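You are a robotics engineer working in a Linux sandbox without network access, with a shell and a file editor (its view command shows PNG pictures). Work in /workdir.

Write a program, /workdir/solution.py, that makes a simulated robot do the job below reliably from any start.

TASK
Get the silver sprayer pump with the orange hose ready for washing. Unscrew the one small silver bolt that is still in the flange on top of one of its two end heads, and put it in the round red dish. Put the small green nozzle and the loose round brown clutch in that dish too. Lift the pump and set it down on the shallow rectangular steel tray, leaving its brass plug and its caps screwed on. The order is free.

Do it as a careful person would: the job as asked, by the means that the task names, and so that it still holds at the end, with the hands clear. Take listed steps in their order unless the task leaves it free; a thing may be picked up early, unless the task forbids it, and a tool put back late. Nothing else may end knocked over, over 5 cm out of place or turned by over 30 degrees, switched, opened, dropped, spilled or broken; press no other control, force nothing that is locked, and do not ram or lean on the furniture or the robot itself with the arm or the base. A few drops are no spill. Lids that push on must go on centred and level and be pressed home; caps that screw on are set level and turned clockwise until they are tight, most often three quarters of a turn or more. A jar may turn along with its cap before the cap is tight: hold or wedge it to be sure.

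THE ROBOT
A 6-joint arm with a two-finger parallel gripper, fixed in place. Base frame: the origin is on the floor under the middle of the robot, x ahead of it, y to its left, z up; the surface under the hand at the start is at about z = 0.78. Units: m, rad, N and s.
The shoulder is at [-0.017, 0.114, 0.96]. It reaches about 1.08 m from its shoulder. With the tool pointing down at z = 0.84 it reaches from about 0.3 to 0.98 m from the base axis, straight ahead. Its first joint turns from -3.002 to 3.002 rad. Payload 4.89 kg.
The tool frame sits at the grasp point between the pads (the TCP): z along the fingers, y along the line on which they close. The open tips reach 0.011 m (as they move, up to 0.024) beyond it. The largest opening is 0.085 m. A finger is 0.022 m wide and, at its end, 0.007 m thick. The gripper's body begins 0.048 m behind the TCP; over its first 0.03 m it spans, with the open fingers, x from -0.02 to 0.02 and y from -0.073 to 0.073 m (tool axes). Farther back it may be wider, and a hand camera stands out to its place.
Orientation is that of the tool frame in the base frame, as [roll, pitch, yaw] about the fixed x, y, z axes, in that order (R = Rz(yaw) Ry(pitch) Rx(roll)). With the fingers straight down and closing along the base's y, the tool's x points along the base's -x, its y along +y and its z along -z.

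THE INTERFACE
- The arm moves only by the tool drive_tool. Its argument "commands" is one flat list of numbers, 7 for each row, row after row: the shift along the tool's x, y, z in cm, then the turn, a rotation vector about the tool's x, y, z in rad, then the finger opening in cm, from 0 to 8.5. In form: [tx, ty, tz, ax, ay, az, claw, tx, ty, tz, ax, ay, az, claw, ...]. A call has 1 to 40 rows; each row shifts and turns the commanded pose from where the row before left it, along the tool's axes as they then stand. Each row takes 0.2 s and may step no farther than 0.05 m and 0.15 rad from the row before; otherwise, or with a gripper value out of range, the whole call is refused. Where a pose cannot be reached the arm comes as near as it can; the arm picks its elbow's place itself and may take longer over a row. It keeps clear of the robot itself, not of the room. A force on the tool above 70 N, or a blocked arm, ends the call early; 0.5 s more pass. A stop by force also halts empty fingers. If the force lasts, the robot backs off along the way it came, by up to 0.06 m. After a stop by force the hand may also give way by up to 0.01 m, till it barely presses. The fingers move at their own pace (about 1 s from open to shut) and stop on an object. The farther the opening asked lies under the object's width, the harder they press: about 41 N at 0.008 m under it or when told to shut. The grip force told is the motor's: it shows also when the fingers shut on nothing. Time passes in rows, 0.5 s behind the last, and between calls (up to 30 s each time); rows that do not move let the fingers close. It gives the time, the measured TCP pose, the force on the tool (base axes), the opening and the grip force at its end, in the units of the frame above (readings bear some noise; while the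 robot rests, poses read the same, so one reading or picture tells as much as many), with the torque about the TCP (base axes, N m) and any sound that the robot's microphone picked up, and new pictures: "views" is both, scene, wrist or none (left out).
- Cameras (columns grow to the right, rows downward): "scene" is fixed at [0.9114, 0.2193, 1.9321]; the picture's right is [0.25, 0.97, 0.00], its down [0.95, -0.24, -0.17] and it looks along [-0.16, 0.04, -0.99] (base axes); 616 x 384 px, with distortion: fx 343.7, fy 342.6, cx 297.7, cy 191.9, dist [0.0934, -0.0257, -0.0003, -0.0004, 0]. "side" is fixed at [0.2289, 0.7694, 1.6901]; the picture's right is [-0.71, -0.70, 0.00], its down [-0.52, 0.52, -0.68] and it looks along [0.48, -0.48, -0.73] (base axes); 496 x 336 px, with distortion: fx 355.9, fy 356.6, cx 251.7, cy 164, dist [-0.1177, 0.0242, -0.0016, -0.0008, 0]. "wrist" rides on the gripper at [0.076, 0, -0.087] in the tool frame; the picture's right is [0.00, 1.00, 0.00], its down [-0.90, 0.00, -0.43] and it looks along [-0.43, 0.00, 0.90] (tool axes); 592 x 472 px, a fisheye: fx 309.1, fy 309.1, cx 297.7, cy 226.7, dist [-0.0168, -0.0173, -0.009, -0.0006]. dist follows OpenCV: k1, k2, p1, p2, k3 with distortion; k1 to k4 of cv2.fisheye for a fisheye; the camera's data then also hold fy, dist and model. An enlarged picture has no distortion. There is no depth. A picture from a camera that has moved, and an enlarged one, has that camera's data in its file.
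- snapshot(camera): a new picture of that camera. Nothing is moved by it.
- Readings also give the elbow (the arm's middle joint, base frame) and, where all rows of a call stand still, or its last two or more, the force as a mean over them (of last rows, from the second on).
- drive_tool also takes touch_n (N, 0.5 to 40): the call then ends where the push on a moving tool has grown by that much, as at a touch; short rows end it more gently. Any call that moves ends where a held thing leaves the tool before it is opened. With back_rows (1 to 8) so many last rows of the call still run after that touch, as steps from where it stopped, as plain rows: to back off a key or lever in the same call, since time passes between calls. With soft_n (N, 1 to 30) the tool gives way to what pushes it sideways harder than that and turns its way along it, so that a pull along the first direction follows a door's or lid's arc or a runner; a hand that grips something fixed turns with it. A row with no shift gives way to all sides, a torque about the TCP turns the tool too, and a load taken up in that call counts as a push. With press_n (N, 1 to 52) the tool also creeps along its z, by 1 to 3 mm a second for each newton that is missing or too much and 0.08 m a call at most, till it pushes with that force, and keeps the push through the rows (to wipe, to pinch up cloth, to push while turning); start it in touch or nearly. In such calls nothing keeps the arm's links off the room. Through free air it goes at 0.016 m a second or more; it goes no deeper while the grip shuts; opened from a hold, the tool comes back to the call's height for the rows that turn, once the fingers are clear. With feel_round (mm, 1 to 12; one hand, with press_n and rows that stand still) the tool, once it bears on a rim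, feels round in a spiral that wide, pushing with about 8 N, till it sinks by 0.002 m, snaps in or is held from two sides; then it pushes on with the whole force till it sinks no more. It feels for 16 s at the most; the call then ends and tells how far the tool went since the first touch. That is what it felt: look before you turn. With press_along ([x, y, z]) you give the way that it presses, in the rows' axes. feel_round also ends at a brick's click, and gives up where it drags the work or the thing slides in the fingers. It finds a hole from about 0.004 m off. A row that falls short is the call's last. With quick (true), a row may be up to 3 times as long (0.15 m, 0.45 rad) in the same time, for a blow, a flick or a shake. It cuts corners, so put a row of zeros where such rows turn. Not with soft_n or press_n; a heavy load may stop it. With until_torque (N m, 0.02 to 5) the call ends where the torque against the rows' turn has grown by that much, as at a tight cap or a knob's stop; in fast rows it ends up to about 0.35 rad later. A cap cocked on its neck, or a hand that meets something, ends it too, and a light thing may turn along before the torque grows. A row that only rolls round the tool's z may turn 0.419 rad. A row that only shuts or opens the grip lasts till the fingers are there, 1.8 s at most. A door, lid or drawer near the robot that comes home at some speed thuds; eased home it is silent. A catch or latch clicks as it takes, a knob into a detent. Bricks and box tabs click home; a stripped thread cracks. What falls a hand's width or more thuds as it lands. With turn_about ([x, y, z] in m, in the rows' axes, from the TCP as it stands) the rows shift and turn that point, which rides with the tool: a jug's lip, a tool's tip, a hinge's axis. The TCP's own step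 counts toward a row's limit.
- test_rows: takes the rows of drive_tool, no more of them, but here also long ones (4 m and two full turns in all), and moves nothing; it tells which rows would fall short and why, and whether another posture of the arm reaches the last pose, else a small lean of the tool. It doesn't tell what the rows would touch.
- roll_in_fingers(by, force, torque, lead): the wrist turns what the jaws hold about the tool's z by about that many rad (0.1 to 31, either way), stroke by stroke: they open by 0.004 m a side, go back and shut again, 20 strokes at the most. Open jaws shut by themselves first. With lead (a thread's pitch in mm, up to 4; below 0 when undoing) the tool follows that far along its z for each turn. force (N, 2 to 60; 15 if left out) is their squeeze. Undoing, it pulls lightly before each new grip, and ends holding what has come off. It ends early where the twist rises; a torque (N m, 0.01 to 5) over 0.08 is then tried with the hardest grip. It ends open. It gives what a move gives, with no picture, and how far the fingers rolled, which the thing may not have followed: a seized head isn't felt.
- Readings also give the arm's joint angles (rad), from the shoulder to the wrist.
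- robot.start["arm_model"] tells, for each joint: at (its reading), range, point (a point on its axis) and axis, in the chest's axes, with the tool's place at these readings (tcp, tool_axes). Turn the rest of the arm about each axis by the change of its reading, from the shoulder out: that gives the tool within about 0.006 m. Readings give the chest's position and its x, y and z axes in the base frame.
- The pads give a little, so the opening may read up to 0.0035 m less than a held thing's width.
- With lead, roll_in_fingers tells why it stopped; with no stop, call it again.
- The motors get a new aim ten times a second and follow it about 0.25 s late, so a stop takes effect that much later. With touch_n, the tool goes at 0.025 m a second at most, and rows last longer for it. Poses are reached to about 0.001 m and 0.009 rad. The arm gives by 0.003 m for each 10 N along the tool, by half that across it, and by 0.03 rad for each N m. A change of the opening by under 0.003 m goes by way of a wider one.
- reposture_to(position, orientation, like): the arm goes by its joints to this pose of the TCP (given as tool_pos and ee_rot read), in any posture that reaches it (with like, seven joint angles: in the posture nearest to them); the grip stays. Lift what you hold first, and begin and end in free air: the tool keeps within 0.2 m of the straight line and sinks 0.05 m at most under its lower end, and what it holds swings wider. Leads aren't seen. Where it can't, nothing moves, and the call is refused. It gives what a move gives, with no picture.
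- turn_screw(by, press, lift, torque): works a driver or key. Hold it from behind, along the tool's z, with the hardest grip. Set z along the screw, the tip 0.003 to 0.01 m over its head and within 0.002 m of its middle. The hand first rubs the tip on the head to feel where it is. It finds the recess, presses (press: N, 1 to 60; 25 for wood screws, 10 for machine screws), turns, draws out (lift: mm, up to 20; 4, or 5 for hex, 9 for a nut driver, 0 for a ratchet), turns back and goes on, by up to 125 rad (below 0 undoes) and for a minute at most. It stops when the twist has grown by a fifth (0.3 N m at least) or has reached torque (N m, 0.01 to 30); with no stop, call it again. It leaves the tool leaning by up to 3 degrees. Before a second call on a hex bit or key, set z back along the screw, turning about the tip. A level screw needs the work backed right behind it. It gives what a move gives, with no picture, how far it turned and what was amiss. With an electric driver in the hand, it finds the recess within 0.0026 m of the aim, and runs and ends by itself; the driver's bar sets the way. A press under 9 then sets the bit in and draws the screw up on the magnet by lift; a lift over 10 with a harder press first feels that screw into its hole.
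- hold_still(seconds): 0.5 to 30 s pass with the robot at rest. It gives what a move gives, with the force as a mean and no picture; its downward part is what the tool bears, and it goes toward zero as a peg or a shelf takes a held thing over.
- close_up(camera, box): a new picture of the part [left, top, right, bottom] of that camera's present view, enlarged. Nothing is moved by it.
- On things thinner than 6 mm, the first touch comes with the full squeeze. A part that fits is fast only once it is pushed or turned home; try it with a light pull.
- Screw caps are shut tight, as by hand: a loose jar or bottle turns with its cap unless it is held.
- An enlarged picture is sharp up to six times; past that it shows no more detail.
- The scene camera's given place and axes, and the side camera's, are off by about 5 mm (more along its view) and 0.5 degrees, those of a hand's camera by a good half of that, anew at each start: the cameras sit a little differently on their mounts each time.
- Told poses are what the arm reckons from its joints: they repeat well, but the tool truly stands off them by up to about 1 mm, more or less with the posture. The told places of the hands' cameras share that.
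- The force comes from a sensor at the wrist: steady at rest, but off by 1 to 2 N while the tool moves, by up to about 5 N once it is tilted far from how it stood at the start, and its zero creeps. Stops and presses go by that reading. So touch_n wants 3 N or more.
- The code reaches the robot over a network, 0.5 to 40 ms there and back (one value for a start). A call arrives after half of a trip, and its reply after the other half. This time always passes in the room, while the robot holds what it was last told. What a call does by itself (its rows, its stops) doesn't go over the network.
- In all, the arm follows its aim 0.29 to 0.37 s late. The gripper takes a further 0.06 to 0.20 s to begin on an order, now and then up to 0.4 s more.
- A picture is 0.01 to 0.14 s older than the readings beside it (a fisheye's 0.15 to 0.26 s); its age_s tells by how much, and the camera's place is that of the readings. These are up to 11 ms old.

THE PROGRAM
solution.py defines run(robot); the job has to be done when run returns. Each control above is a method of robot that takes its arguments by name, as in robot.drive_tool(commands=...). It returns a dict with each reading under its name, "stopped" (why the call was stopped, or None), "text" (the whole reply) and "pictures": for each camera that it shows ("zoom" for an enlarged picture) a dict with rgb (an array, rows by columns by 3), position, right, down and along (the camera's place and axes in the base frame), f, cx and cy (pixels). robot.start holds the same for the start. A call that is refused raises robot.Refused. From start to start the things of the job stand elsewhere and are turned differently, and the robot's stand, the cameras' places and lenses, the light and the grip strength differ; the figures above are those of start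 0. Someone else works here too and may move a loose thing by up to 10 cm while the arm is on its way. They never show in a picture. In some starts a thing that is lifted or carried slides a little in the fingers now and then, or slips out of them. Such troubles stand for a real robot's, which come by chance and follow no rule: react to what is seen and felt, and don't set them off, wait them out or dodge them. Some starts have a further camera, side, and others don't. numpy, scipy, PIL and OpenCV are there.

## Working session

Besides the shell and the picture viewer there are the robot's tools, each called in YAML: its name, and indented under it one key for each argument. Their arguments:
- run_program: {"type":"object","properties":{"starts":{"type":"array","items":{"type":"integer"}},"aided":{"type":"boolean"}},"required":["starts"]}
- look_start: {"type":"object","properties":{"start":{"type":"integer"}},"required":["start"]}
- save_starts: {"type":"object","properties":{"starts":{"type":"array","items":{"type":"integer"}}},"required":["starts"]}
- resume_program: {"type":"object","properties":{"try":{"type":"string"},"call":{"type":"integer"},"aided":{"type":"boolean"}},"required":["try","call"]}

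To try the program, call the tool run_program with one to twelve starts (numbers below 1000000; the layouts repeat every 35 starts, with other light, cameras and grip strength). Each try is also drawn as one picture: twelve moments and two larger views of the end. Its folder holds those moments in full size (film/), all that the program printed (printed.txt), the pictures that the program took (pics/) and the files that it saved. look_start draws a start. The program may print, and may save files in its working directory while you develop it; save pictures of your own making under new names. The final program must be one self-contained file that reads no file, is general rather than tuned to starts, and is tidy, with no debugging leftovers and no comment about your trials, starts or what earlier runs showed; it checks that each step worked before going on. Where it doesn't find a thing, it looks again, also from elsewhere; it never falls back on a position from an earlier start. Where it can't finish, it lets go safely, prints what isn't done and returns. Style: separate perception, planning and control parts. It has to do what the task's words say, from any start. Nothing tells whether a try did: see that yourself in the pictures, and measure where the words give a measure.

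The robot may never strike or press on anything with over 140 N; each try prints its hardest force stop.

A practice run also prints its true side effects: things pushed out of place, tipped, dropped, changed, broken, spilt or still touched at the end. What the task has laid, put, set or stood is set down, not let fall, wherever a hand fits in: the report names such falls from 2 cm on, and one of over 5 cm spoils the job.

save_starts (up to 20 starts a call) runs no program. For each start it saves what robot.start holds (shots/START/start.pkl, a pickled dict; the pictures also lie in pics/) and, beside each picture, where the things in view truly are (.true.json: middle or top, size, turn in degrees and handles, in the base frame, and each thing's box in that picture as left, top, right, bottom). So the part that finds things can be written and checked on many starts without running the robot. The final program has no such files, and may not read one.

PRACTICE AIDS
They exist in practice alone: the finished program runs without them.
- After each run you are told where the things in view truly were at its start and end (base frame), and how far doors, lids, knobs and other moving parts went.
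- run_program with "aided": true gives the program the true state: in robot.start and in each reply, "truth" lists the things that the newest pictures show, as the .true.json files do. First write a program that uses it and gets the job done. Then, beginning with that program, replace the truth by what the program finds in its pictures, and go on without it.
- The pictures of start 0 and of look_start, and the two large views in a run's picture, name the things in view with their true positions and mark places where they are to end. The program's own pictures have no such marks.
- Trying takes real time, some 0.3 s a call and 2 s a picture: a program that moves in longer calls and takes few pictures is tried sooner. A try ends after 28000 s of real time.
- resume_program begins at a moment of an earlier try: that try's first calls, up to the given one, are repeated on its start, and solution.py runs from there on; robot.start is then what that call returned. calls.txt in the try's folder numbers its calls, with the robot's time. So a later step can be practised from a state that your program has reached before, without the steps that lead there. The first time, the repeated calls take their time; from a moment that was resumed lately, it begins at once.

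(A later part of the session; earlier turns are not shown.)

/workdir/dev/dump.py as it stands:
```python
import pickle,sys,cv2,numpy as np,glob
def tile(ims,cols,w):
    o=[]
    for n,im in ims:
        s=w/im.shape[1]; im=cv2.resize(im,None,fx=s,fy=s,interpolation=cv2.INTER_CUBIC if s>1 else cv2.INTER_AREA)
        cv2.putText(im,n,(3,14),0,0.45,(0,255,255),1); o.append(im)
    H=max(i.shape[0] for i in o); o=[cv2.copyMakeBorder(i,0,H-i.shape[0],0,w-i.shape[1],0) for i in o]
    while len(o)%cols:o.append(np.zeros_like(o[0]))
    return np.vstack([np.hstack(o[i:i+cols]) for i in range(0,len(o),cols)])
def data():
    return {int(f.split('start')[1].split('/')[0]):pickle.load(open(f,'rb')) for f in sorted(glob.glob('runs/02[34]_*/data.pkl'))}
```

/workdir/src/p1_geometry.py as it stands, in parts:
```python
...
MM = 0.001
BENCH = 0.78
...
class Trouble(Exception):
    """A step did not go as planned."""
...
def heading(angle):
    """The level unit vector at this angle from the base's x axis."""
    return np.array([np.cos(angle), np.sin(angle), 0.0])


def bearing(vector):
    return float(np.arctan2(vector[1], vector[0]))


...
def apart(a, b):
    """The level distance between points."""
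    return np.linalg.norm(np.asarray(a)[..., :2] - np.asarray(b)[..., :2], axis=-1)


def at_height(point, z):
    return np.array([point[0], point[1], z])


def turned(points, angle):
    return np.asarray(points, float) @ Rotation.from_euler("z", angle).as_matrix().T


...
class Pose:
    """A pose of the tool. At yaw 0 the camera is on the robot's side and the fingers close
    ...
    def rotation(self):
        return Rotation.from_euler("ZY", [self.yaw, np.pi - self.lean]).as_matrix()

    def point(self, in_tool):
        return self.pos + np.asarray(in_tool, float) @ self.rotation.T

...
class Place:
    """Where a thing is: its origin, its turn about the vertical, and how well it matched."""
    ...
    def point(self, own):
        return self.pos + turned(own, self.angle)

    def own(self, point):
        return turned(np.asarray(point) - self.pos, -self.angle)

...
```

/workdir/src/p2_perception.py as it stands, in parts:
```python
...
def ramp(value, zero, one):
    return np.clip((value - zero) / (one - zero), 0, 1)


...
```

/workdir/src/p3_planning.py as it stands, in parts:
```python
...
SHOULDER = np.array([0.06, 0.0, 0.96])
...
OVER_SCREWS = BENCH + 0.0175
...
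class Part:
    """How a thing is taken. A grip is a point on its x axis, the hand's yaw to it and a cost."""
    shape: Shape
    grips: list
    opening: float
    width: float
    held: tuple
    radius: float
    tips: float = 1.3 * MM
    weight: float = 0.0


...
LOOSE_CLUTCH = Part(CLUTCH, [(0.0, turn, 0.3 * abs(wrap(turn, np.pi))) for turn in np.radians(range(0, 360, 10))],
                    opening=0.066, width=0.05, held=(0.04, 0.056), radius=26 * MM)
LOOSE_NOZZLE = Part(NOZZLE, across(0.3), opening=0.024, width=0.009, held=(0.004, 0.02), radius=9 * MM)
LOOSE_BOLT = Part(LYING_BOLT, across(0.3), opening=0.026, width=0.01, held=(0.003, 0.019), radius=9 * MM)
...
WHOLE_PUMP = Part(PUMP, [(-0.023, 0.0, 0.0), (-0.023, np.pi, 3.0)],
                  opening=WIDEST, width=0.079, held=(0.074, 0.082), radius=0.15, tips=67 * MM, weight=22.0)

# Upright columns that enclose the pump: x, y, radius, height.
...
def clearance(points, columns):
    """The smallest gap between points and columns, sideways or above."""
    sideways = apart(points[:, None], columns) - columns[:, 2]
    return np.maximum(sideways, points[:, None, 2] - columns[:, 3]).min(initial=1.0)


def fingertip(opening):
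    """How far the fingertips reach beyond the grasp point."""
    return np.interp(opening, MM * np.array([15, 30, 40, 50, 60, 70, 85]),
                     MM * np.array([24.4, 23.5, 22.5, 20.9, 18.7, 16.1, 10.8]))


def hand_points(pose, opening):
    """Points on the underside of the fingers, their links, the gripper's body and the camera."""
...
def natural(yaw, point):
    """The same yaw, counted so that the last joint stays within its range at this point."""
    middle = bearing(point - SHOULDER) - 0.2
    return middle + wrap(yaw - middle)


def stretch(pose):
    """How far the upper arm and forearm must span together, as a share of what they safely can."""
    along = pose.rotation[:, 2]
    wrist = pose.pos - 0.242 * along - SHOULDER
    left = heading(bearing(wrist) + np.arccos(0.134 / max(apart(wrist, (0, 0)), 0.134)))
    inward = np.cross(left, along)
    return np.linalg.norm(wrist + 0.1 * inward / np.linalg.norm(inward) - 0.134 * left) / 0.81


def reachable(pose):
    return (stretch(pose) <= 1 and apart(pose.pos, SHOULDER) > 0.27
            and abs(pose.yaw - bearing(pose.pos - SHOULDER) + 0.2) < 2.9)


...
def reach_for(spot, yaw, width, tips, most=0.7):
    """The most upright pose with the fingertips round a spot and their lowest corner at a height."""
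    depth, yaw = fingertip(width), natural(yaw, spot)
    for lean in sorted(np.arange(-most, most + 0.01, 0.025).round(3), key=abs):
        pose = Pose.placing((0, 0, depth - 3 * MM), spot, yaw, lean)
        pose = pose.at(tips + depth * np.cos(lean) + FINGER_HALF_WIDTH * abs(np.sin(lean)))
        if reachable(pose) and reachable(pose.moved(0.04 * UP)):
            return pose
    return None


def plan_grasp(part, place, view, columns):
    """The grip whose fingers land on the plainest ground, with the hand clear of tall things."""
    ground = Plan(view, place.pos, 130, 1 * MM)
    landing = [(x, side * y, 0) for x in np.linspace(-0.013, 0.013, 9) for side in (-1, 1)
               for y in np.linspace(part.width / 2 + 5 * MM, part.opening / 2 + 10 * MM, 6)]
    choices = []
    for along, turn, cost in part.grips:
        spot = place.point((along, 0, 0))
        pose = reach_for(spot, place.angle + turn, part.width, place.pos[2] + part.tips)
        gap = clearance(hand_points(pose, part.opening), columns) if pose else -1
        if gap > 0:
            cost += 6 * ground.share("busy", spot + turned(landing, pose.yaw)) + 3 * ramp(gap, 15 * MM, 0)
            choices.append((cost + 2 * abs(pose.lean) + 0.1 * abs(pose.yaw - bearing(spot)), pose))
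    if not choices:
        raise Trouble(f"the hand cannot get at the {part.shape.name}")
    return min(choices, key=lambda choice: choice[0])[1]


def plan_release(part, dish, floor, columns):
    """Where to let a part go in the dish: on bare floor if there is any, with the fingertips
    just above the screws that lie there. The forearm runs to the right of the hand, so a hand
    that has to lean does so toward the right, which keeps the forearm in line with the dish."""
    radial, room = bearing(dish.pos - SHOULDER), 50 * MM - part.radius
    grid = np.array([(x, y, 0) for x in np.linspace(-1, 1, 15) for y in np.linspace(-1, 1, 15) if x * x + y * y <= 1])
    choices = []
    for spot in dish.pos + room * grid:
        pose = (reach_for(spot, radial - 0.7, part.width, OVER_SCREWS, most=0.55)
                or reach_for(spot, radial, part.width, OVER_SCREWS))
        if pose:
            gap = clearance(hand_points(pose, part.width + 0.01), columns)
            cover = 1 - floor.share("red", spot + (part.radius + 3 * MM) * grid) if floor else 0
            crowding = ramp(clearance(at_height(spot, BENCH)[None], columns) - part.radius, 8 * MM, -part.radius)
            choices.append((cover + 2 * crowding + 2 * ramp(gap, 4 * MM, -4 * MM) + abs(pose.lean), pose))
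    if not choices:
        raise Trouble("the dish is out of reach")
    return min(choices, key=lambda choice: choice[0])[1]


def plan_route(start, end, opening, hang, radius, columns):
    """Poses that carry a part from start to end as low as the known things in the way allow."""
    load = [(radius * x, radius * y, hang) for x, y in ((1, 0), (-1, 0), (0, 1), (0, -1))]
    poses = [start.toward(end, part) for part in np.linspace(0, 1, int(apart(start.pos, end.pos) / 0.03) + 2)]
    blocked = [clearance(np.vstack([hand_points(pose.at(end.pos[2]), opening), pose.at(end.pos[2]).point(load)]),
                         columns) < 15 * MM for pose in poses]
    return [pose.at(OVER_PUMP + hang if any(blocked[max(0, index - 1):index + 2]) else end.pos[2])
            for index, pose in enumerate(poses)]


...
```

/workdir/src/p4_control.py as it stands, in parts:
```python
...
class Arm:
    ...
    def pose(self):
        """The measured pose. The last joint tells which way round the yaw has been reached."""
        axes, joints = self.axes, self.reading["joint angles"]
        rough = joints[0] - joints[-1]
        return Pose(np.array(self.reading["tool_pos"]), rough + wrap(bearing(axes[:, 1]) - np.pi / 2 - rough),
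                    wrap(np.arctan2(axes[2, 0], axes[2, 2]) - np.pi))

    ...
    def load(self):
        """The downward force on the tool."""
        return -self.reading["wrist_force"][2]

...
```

View /workdir/v/r3.png

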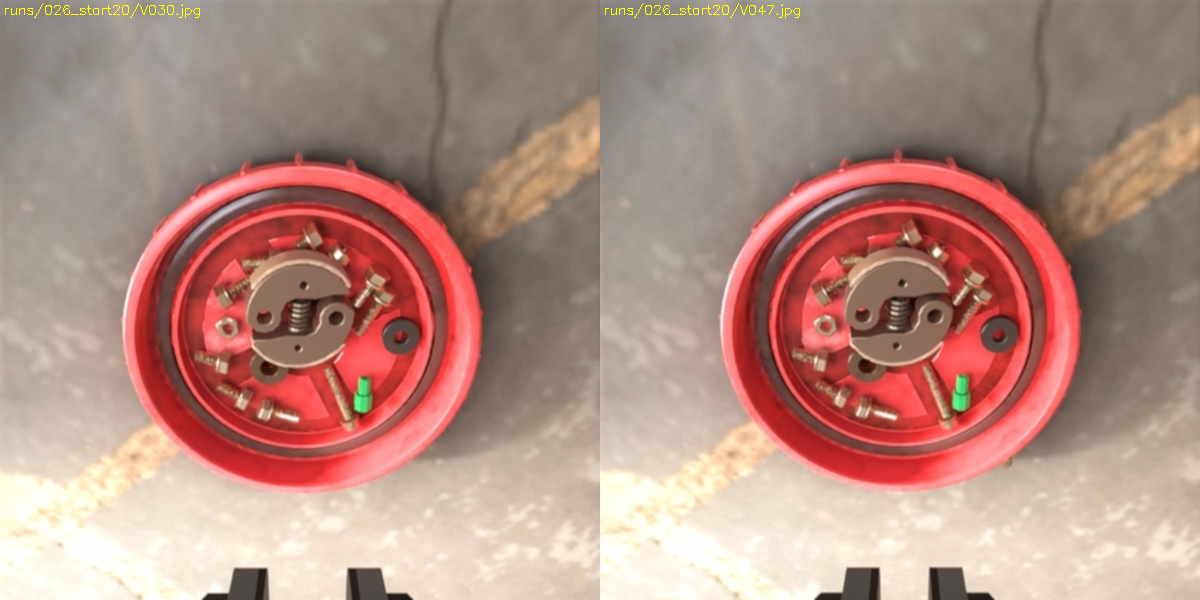

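```bash
cd /workdir; cat > dev/t5.py <<'EOF'
exec(open('/workdir/dev/core.py').read()); exec(open('/workdir/src/p3_planning.py').read())
import json,glob
np.set_printoptions(precision=3,suppress=True,linewidth=200)
def layout(s):
    T=json.load(open(glob.glob(f'shots/{s}/**/*scene*.true.json',recursive=True)[0])); T=T if isinstance(T,list) else T.get('things',T)
    g=lambda n:np.array([t for t in T if t['name']==n][0]['centre'])
    return at_height(g('red tank lid'),BENCH), round((g('sprayer pump')[1]-0.475)/0.05)*0.05
def j4(pose):
    along=pose.rotation[:,2]; wrist=pose.pos-0.242*along-SHOULDER
    left=heading(bearing(wrist)+np.arccos(0.134/apart(wrist,(0,0)))); inward=np.cross(left,along); inward/=np.linalg.norm(inward)
    return SHOULDER+wrist+0.1*inward-0.134*left,left
def gap(pose,dy):
    J,left=j4(pose); d=J-SHOULDER; L=np.linalg.norm(d); e=d/L; up=np.cross(e,left); up*=np.sign(up[2])
    a=(0.425**2-0.392**2+L*L)/2/L; E=SHOULDER+a*e+np.sqrt(max(0,0.425**2-a*a))*up
    P=np.vstack([J+(E-J)*t for t in np.linspace(0,1,15)]+[J+left*t for t in np.linspace(-0.02,0.13,8)])
    c=Place(np.array([0.883,-0.129+dy,0]),np.radians(-58)); q=np.array([c.own(p) for p in P])
    ex=np.maximum(0,np.maximum(-q[:,0],q[:,0]-0.42)); ey=np.maximum(0,np.maximum(q[:,1],-q[:,1]-0.26)); ez=np.maximum(0,P[:,2]-0.965)
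    return np.sqrt(ex**2+ey**2+ez**2).min()-0.047
if __name__=='__main__':
  for p,y,l in [((1.0844,.0214,.851),2.5,30.1),((1.0622,.0097,.8334),-1.2,24.4),((1.0567,.0621,.821),2.5,22.9),((1.0627,.0091,.83),2.5,24.4),((1.0261,-.0205,.8208),-41.3,18.6),((1.0523,.0329,.83),-37.5,28.6)]:
    P=Pose(np.array(p),np.radians(y),np.radians(l)); print(j4(P)[0],round(gap(P,0)*1000,1))
  for s in [1,17,20,9,16,7]:
    D,dy=layout(s); print('start',s,D[:2],dy); radial=bearing(D-SHOULDER)
    for t in (0,-0.35,-0.7,-0.9):
        print(' yaw',t,end=': ')
        for ox,oy in [(-40,0),(-25,0),(-25,30),(-25,-30),(0,40),(0,-40),(0,0),(25,0)]:
            P=reach_for(D+turned([ox*MM,oy*MM,0],radial),radial+t,0.01,OVER_SCREWS,most=0.8)
            print('(%d,%d) '%(ox,oy)+('l%.0f z%.0f g%.0f'%(np.degrees(P.lean),j4(P)[0][2]*1000,gap(P,dy)*1000) if P else '-'),end=' | ')
        print()
EOF
python3 dev/t5.py
```

```text
[ 0.86  -0.105  1.011] 1.9
[ 0.854 -0.109  1.013] 3.8
[ 0.859 -0.068  1.005] 16.0
[ 0.853 -0.115  1.01 ] -0.6
[ 0.857 -0.092  1.024] 18.6
[ 0.864 -0.027  1.002] 44.6
start 1 [1.081 0.044] 0.0
 yaw 0: (-40,0) l17 z1026 g25 | (-25,0) l20 z1018 g16 | (-25,30) l20 z1017 g30 | (-25,-30) l20 z1018 g8 | (0,40) l27 z994 g23 | (0,-40) l27 z994 g-17 | (0,0) l27 z994 g-2 | (25,0) l34 z968 g-14 | 
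 yaw -0.35: (-40,0) l19 z1022 g34 | (-25,0) l21 z1014 g29 | (-25,30) l23 z1009 g49 | (-25,-30) l21 z1013 g14 | (0,40) l30 z985 g57 | (0,-40) l29 z989 g-4 | (0,0) l29 z990 g23 | (25,0) l37 z957 g27 | 
 yaw -0.7: (-40,0) l23 z1015 g52 | (-25,0) l27 z1001 g55 | (-25,30) l29 z997 g82 | (-25,-30) l27 z1000 g31 | (0,40) l42 z949 g114 | (0,-40) l37 z964 g34 | (0,0) l39 z959 g73 | (25,0) - | 
 yaw -0.9: (-40,0) l29 z1003 g73 | (-25,0) l37 z973 g90 | (-25,30) l40 z963 g124 | (-25,-30) l34 z982 g57 | (0,40) - | (0,-40) - | (0,0) - | (25,0) - | 
start 17 [1.062 0.002] 0.0
 yaw 0: (-40,0) l13 z1038 g27 | (-25,0) l16 z1030 g19 | (-25,30) l16 z1030 g25 | (-25,-30) l16 z1030 g18 | (0,40) l21 z1013 g13 | (0,-40) l21 z1013 g1 | (0,0) l21 z1013 g2 | (25,0) l29 z989 g-21 | 
 yaw -0.35: (-40,0) l13 z1038 g30 | (-25,0) l17 z1026 g22 | (-25,30) l17 z1027 g33 | (-25,-30) l17 z1026 g15 | (0,40) l24 z1005 g29 | (0,-40) l23 z1009 g-3 | (0,0) l23 z1009 g8 | (25,0) l30 z985 g-4 | 
 yaw -0.7: (-40,0) l16 z1034 g34 | (-25,0) l21 z1019 g29 | (-25,30) l21 z1020 g47 | (-25,-30) l20 z1022 g17 | (0,40) l32 z988 g63 | (0,-40) l29 z995 g0 | (0,0) l30 z992 g28 | (25,0) l42 z947 g45 | 
 yaw -0.9: (-40,0) l20 z1028 g40 | (-25,0) l27 z1007 g42 | (-25,30) l29 z1004 g68 | (-25,-30) l26 z1011 g21 | (0,40) l44 z946 g110 | (0,-40) l37 z971 g22 | (0,0) l40 z962 g64 | (25,0) - | 
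start 20 [ 1.049 -0.021] 0.0
 yaw 0: (-40,0) l10 z1045 g33 | (-25,0) l13 z1038 g26 | (-25,30) l13 z1037 g28 | (-25,-30) l13 z1038 g26 | (0,40) l19 z1022 g14 | (0,-40) l19 z1022 g10 | (0,0) l19 z1022 g10 | (25,0) l24 z1004 g-8 | 
 yaw -0.35: (-40,0) l10 z1045 g33 | (-25,0) l14 z1034 g24 | (-25,30) l14 z1034 g30 | (-25,-30) l14 z1034 g22 | (0,40) l20 z1018 g22 | (0,-40) l20 z1018 g6 | (0,0) l20 z1018 g9 | (25,0) l27 z995 g-9 | 
 yaw -0.7: (-40,0) l13 z1041 g33 | (-25,0) l17 z1031 g26 | (-25,30) l17 z1031 g37 | (-25,-30) l17 z1030 g19 | (0,40) l26 z1007 g40 | (0,-40) l24 z1009 g0 | (0,0) l26 z1006 g15 | (25,0) l34 z976 g14 | 
 yaw -0.9: (-40,0) l16 z1038 g34 | (-25,0) l21 z1024 g29 | (-25,30) l23 z1021 g47 | (-25,-30) l20 z1027 g19 | (0,40) l36 z980 g71 | (0,-40) l32 z992 g2 | (0,0) l33 z989 g32 | (25,0) - | 
start 9 [1.044 0.045] 0.0
 yaw 0: (-40,0) l9 z1048 g45 | (-25,0) l11 z1041 g38 | (-25,30) l11 z1041 g50 | (-25,-30) l11 z1041 g31 | (0,40) l17 z1026 g43 | (0,-40) l17 z1026 g15 | (0,0) l17 z1026 g25 | (25,0) l24 z1004 g7 | 
 yaw -0.35: (-40,0) l9 z1048 g49 | (-25,0) l13 z1038 g44 | (-25,30) l13 z1038 g58 | (-25,-30) l13 z1038 g33 | (0,40) l20 z1018 g60 | (0,-40) l19 z1022 g18 | (0,0) l19 z1022 g35 | (25,0) l26 z1000 g27 | 
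 yaw -0.7: (-40,0) l11 z1044 g55 | (-25,0) l16 z1034 g53 | (-25,30) l16 z1035 g72 | (-25,-30) l16 z1034 g38 | (0,40) l24 z1011 g87 | (0,-40) l23 z1014 g27 | (0,0) l24 z1010 g55 | (25,0) l33 z981 g64 | 
 yaw -0.9: (-40,0) l14 z1041 g61 | (-25,0) l20 z1028 g65 | (-25,30) l20 z1028 g87 | (-25,-30) l19 z1030 g44 | (0,40) l33 z991 g118 | (0,-40) l29 z1002 g42 | (0,0) l30 z998 g77 | (25,0) - | 
start 16 [1.047 0.022] 0.0
 yaw 0: (-40,0) l9 z1048 g39 | (-25,0) l13 z1038 g30 | (-25,30) l13 z1037 g39 | (-25,-30) l13 z1038 g26 | (0,40) l19 z1022 g30 | (0,-40) l19 z1022 g10 | (0,0) l19 z1022 g15 | (25,0) l24 z1004 g-2 | 
 yaw -0.35: (-40,0) l10 z1045 g41 | (-25,0) l13 z1038 g35 | (-25,30) l13 z1038 g47 | (-25,-30) l13 z1038 g28 | (0,40) l20 z1018 g45 | (0,-40) l19 z1022 g12 | (0,0) l20 z1018 g23 | (25,0) l26 z1000 g12 | 
 yaw -0.7: (-40,0) l11 z1044 g45 | (-25,0) l16 z1034 g42 | (-25,30) l17 z1031 g59 | (-25,-30) l16 z1034 g30 | (0,40) l26 z1007 g71 | (0,-40) l24 z1009 g15 | (0,0) l24 z1010 g39 | (25,0) l34 z976 g48 | 
 yaw -0.9: (-40,0) l14 z1041 g50 | (-25,0) l20 z1028 g50 | (-25,30) l21 z1025 g73 | (-25,-30) l20 z1027 g34 | (0,40) l34 z986 g103 | (0,-40) l30 z997 g28 | (0,0) l32 z994 g62 | (25,0) - | 
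start 7 [ 0.995 -0.047] -0.05
 yaw 0: (-40,0) l0 z1064 g57 | (-25,0) l1 z1062 g53 | (-25,30) l1 z1062 g60 | (-25,-30) l1 z1062 g50 | (0,40) l7 z1051 g54 | (0,-40) l7 z1051 g39 | (0,0) l7 z1051 g43 | (25,0) l11 z1041 g33 | 
 yaw -0.35: (-40,0) l0 z1064 g57 | (-25,0) l1 z1062 g54 | (-25,30) l1 z1062 g61 | (-25,-30) l1 z1062 g50 | (0,40) l7 z1051 g57 | (0,-40) l7 z1051 g39 | (0,0) l7 z1051 g45 | (25,0) l13 z1038 g35 | 
 yaw -0.7: (-40,0) l0 z1064 g57 | (-25,0) l1 z1062 g54 | (-25,30) l1 z1062 g61 | (-25,-30) l1 z1062 g50 | (0,40) l9 z1050 g62 | (0,-40) l9 z1050 g39 | (0,0) l9 z1050 g48 | (25,0) l16 z1034 g40 | 
 yaw -0.9: (-40,0) l0 z1064 g57 | (-25,0) l1 z1062 g55 | (-25,30) l3 z1061 g63 | (-25,-30) l3 z1060 g50 | (0,40) l11 z1047 g67 | (0,-40) l10 z1049 g40 | (0,0) l10 z1049 g50 | (25,0) l20 z1028 g47 | 
```

```bash
cd /workdir; python3 - <<'EOF'
p='src/p3_planning.py'; s=open(p).read()
old=s[s.index("def stretch(pose):"):s.index("def reachable(pose):")]
s=s.replace(old,'''def forearm_end(pose):
    """Where the forearm meets the wrist."""
    along = pose.rotation[:, 2]
    wrist = pose.pos - 0.242 * along
    left = heading(bearing(wrist - SHOULDER) + np.arccos(0.134 / max(apart(wrist, SHOULDER), 0.134)))
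    inward = np.cross(left, along)
    return wrist + 0.1 * inward / np.linalg.norm(inward) - 0.134 * left


def stretch(pose):
    """How far the upper arm and forearm must span together, as a share of what they safely can."""
    return np.linalg.norm(forearm_end(pose) - SHOULDER) / 0.81


def forearm_risk(pose, target):
    """From 0 to 1: how far the forearm both sinks to the height of the tall things on the
    bench and strays from the open line between the robot and its target."""
    end = forearm_end(pose)
    astray = abs((end - target) @ heading(bearing(target - SHOULDER) + np.pi / 2))
    return ramp(end[2], BENCH + 0.255, BENCH + 0.235) * ramp(astray, 0.045, 0.085)


''')
s=s.replace('''    """How a thing is taken. A grip is a point on its x axis, the hand's yaw to it and a cost."""''',
'''    """How a thing is taken. A grip is a point on its x axis, the hand's yaw to it and a cost.
    The fingertips come down on something at the height of floor, or up to leeway above that."""''')
s=s.replace("    tips: float = 1.3 * MM\n","    floor: float = 0.0\n    leeway: float = 4 * MM\n")
s=s.replace("radius=0.15, tips=67 * MM, weight=22.0)","radius=0.15,\n                  floor=65 * MM, leeway=25 * MM, weight=22.0)")
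s=s.replace("place.pos[2] + part.tips)","place.pos[2] + part.floor)")
s=s.replace('''            choices.append((cost + 2 * abs(pose.lean) + 0.1 * abs(pose.yaw - bearing(spot)), pose))''','''            cost += 2 * abs(pose.lean) + 8 * forearm_risk(pose, spot) + 0.1 * abs(pose.yaw - bearing(spot))
            choices.append((cost, pose))''')
s=s.replace('''        pose = (reach_for(spot, radial - 0.7, part.width, OVER_SCREWS, most=0.55)
                or reach_for(spot, radial, part.width, OVER_SCREWS))
''','''        pose = reach_for(spot, radial - 0.7, part.width, OVER_SCREWS) or reach_for(spot, radial, part.width, OVER_SCREWS)
''')
s=s.replace('''            choices.append((cover + 2 * crowding + 2 * ramp(gap, 4 * MM, -4 * MM) + abs(pose.lean), pose))''','''            strain = 2 * max(0.0, pose.lean - 0.2) + 8 * forearm_risk(pose, dish.pos)
            choices.append((cover + 2 * crowding + 2 * ramp(gap, 4 * MM, -4 * MM) + strain, pose))''')
open(p,'w').write(s)
EOF
cat > dev/t6.py <<'EOF'
__name__='x'; exec(open('/workdir/dev/t5.py').read())
rng=np.random.default_rng(0)
class Fl:
    def share(self,n,p): return rng.uniform(0.2,1)
for s in [1,17,20,9,16,7,28]:
    D,dy=layout(s); out=[]
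    for trial in range(4):
        laid=[]; o=[]
        for part in (LOOSE_CLUTCH,LOOSE_NOZZLE,LOOSE_BOLT):
            P=plan_release(part,Place(D),Fl(),np.array(laid).reshape(-1,4)); sp=P.point((0,0,0.021)); laid.append((*sp[:2],part.radius,BENCH+0.016))
            o.append('(%d,%d) l%.0f g%.0f'%(*((sp-D)[:2]*1000),np.degrees(P.lean),gap(P,dy)*1000))
        out.append(' '.join(o))
    print(s,*out,sep='\n   ')
EOF
python3 dev/t6.py
```

```text
1
   (-19,2) l30 g60 (5,-23) l40 g54 (-35,17) l24 g68
   (-19,0) l30 g57 (-17,35) l33 g94 (5,-29) l40 g49
   (-19,5) l30 g63 (5,-29) l40 g49 (-6,35) l39 g104
   (-12,2) l33 g64 (-17,35) l33 g94 (-35,17) l24 g68
17
   (-9,19) l27 g40 (17,-11) l37 g27 (-41,0) l16 g34
   (-12,9) l26 g32 (23,-17) l40 g28 (11,35) l37 g68
   (-9,9) l27 g32 (23,-17) l40 g28 (-41,0) l16 g34
   (-5,9) l27 g32 (-41,0) l16 g34 (23,-23) l39 g19
20
   (-2,19) l24 g24 (-35,-17) l14 g27 (34,-5) l40 g20
   (-5,19) l23 g25 (-41,0) l11 g35 (34,6) l40 g30
   (-2,19) l24 g24 (-35,-11) l14 g28 (34,-5) l40 g20
   (-2,19) l24 g24 (-41,0) l11 g35 (-29,-23) l16 g23
9
   (-5,19) l23 g68 (-35,-17) l13 g47 (34,-5) l37 g65
   (4,19) l26 g70 (-35,-17) l13 g47 (-35,5) l13 g58
   (-2,19) l23 g68 (-35,-11) l13 g49 (34,-11) l37 g60
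   (1,23) l24 g72 (-35,-11) l13 g49 (-35,17) l13 g64
16
   (-2,12) l24 g47 (-41,0) l11 g46 (-29,-23) l14 g34
   (-5,19) l23 g52 (-35,-17) l13 g38 (34,0) l39 g55
   (4,12) l26 g48 (-35,-11) l13 g40 (-35,11) l13 g49
   (-2,16) l24 g50 (-35,-17) l13 g38 (34,-5) l39 g50
7
   (-13,13) l4 g52 (11,-35) l13 g34 (17,-11) l14 g39
   (-13,-17) l4 g45 (-17,35) l4 g63 (23,29) l16 g55
   (7,-20) l11 g36 (-23,23) l1 g59 (23,23) l16 g52
   (10,20) l11 g50 (0,-29) l9 g41 (-35,-17) l0 g53
28
   (-3,6) l0 g200 (35,-11) l0 g173 (17,-35) l0 g167
   (10,-13) l0 g181 (-17,23) l0 g218 (-35,-5) l0 g209
   (-10,0) l0 g199 (29,-17) l0 g172 (29,23) l0 g198
   (3,10) l0 g199 (-17,-35) l0 g183 (35,-17) l0 g169
```

```bash
cd /workdir; python3 - <<'EOF'
p='src/p3_planning.py'; s=open(p).read()
old=s[s.index("def plan_release("):s.index("def plan_route(")]
s=s.replace(old,'''def plan_release(part, dish, floor, columns):
    """Where to let a part go in the dish: on bare floor if there is any, with the fingertips
    just above the screws that lie there. The forearm runs to the right of the hand, so a hand
    that has to lean does so toward the right, which keeps the forearm in line with the dish."""
    radial, room = bearing(dish.pos - SHOULDER), 56 * MM - part.radius
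    grid = np.array([(x, y, 0) for x in np.linspace(-1, 1, 15) for y in np.linspace(-1, 1, 15) if x * x + y * y <= 1])
    choices = []
    for spot in dish.pos + room * grid:
        cover = 1 - floor.share("red", spot + (part.radius + 3 * MM) * grid) if floor else 0
        crowding = ramp(clearance(at_height(spot, BENCH)[None], columns) - part.radius, 6 * MM, -part.radius)
        for turn in (-0.7, -0.35):
            pose = reach_for(spot, radial + turn, part.width, OVER_SCREWS, most=0.58)
            if pose:
                squeeze = ramp(clearance(hand_points(pose, part.width + 0.01), columns), 4 * MM, -4 * MM)
                strain = 2 * max(0.0, pose.lean - 0.2) + 8 * forearm_risk(pose, dish.pos)
                choices.append((cover + 3 * crowding + squeeze + strain + 0.2 * apart(spot, dish.pos) / room, pose))
    if not choices:
        raise Trouble("the dish is out of reach")
    return min(choices, key=lambda choice: choice[0])[1]


''')
s=s.replace('''    depth, yaw = fingertip(width), natural(yaw, spot)
    for lean in sorted(np.arange(-most, most + 0.01, 0.025).round(3), key=abs):''','''    depth, yaw = fingertip(width), natural(yaw, spot)
    outward = np.copysign(1, np.cos(yaw - bearing(spot - SHOULDER)))
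    for lean in outward * np.arange(0, most, 0.025):''')
open(p,'w').write(s)
EOF
time python3 dev/t6.py
```

```text
1
   (-24,3) l29 g59 (0,47) l30 g62 (-20,40) l33 g98
   (-20,3) l30 g61 (0,40) l30 g57 (-20,40) l33 g98
   (-24,7) l29 g63 (0,40) l30 g57 (-20,40) l33 g98
   (-15,3) l32 g62 (0,47) l30 g62 (-20,40) l33 g98
17
   (-7,20) l27 g40 (-47,0) l11 g33 (-33,-26) l14 g23
   (-11,16) l26 g37 (-40,-20) l13 g27 (-47,0) l11 g33
   (-11,11) l26 g33 (-40,-20) l13 g27 (-47,0) l11 g33
   (-7,11) l27 g34 (-47,0) l11 g33 (-33,-26) l14 g23
20
   (-25,12) l13 g25 (-33,-26) l11 g29 (19,6) l33 g19
   (-25,-4) l13 g23 (0,33) l26 g36 (19,20) l33 g30
   (-29,0) l13 g24 (-6,40) l24 g41 (13,6) l30 g17
   (-7,20) l23 g26 (-33,-26) l11 g29 (-47,0) l9 g36
9
   (-20,0) l13 g40 (0,40) l26 g89 (-20,-40) l13 g30
   (-25,8) l13 g45 (19,6) l32 g67 (-26,-33) l11 g35
   (-29,0) l11 g43 (-6,40) l23 g86 (19,13) l32 g73
   (-29,0) l11 g43 (-20,40) l19 g83 (6,33) l27 g85
16
   (-29,0) l11 g34 (0,47) l26 g77 (19,6) l33 g51
   (-29,0) l11 g34 (-20,40) l19 g66 (13,40) l32 g79
   (-29,0) l11 g34 (-6,40) l24 g71 (19,26) l33 g69
   (-29,0) l11 g34 (-6,40) l24 g71 (6,20) l27 g56
7
   (9,-4) l11 g41 (-33,0) l0 g56 (6,40) l10 g61
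   (4,-17) l10 g38 (-20,26) l3 g60 (-40,-13) l0 g54
   (-4,0) l7 g46 (13,-40) l13 g32 (-40,20) l0 g61
   (4,-4) l10 g42 (-20,40) l3 g64 (20,33) l14 g58
28
   (-4,8) l0 g201 (40,-13) l0 g170 (-20,-40) l0 g182
   (0,8) l0 g199 (40,0) l0 g178 (26,-33) l0 g163
   (0,-8) l0 g189 (33,26) l0 g199 (-40,6) l0 g219
   (-4,4) l0 g199 (26,-33) l0 g163 (-47,0) l0 g218
real	0m41.160s
user	0m41.184s
sys	0m0.100s
```

```bash
cd /workdir; for s in 1 2 9; do echo S$s; grep -A100 "> set_pump" runs/026_start$s/log.txt | grep -A12 "> carry  pump" | grep -v "carry\|rows 40\|rows 3 " | cut -c1-130 | head -8; done; grep -h "area_changed" runs/026*/log.txt | awk '{print $4}' | tr '\n' ' '; grep -h -A1 "carry -> True" runs/026*/log.txt | grep dish | awk '{print $NF}' | tr '\n' ' '
```

```text
S1
 546.0   . #234 rows 22 touch -> [618.4 273.6 899.4] F[  1.3   0.4 -22.6] Mz 0.02 w78.9 hardest press of base, trunk or arm so far
 550.9  locate V61 tray P(448.2 229.5 780.0 a90.0 s0.47) 0.13 -> P(448.3 228.1 780.0 a90.0 s0.36) 
 550.9   . #236 rows 37 touch -> [446.9 242.6 898.9] F[  0.2   1.1 -22.2] Mz 0.03 w78.9 hardest press of base, trunk or arm so far
 560.2  locate V62 pump P(448.2 266.5 820.0 a90.0 s0.56) 0.012 0.2 -> P(446.6 264.8 820.0 a89.5 s0.46) 
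 560.2  . #238 rows 26 touch -> [447.1 243.2 863. ] F[  1.4   0.8 -20.2] Mz 0.02 w78.9 stopped in row 23: the force on the tool ch
 567.1  . #240 rows 10  -> [446.6 243.  912.4] F[ 0.1  0.6 -0.5] Mz 0.02 w85.1 hardest press of base, trunk or arm so far: 83 N | 
 569.7  > find  pump
 569.7   . #241 rows 15  -> [471.1 231.  999.9] F[ 0.9  1.1 -0.2] Mz 0.03 w85.1 hardest press of base, trunk or arm so far: 83 N |
S2
 682.8   . #379 rows 21 touch -> [619.9 272.4 900.4] F[  0.1   0.5 -21.7] Mz 0.01 w79.2 
 687.7  locate V166 tray P(449.7 229.1 780.0 a90.0 s0.53) 0.13 -> P(449.0 228.4 780.0 a90.0 s0.40) 
 687.7   . #381 rows 37 touch -> [448.4 241.1 899.9] F[ -0.3   0.5 -21.7] Mz 0.00 w79.2 
 697.4  locate V167 pump P(449.7 266.1 820.0 a90.0 s0.57) 0.012 0.2 -> P(448.7 263.3 820.0 a89.8 s0.47) 
 697.4  . #383 rows 26 touch -> [449.  241.7 862.5] F[ -0.7   0.4 -19.1] Mz -0.02 w79.2 stopped in row 24: the force on the tool c
 704.8  . #385 rows 10  -> [448.8 241.6 912.2] F[-0.5  0.3  0.2] Mz 0.00 w85.1 
 707.5  > find  pump
 707.5   . #386 rows 15  -> [ 472.4  230.2 1000.2] F[-0.6  0.4  0.7] Mz 0.01 w85.1 
S9
 615.7   . #256 rows 21 touch -> [620.  274.5 900.3] F[  1.3   0.5 -22.4] Mz 0.01 w79.2 
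 620.5  locate V69 tray P(450.0 230.1 780.0 a-90.0 s0.53) 0.13 -> P(450.7 228.5 780.0 a-89.6 s0.43) 
 620.5   . #258 rows 37 touch -> [449.3 243.2 899.7] F[ -0.1  -0.2 -21.9] Mz 0.01 w79.2 
 629.8  locate V70 pump P(450.1 267.1 820.0 a90.0 s0.51) 0.012 0.2 -> P(449.4 266.3 820.0 a90.2 s0.45) 
 629.8  . #260 rows 26 touch -> [449.  243.2 864.2] F[  0.1  -0.3 -20.3] Mz 0.01 w78.8 stopped in row 23: the force on the tool ch
 637.0  . #262 rows 10  -> [449.1 242.7 914.1] F[ 0.8  0.1 -1. ] Mz 0.00 w85.2 
 639.6  > find  pump
 639.6   . #263 rows 15  -> [473.5 231.1 999.6] F[0.1 0.5 0.2] Mz 0.01 w85.2 
0.002404 0.000244 0.001029 0.002118 0.000241 0.002081 0.00031 0.002739 0.000287 0.000154 s0.49) s0.64) s0.64) s0.59) s0.66) s0.45) s0.57) s0.55) s0.67) s0.65) 
```

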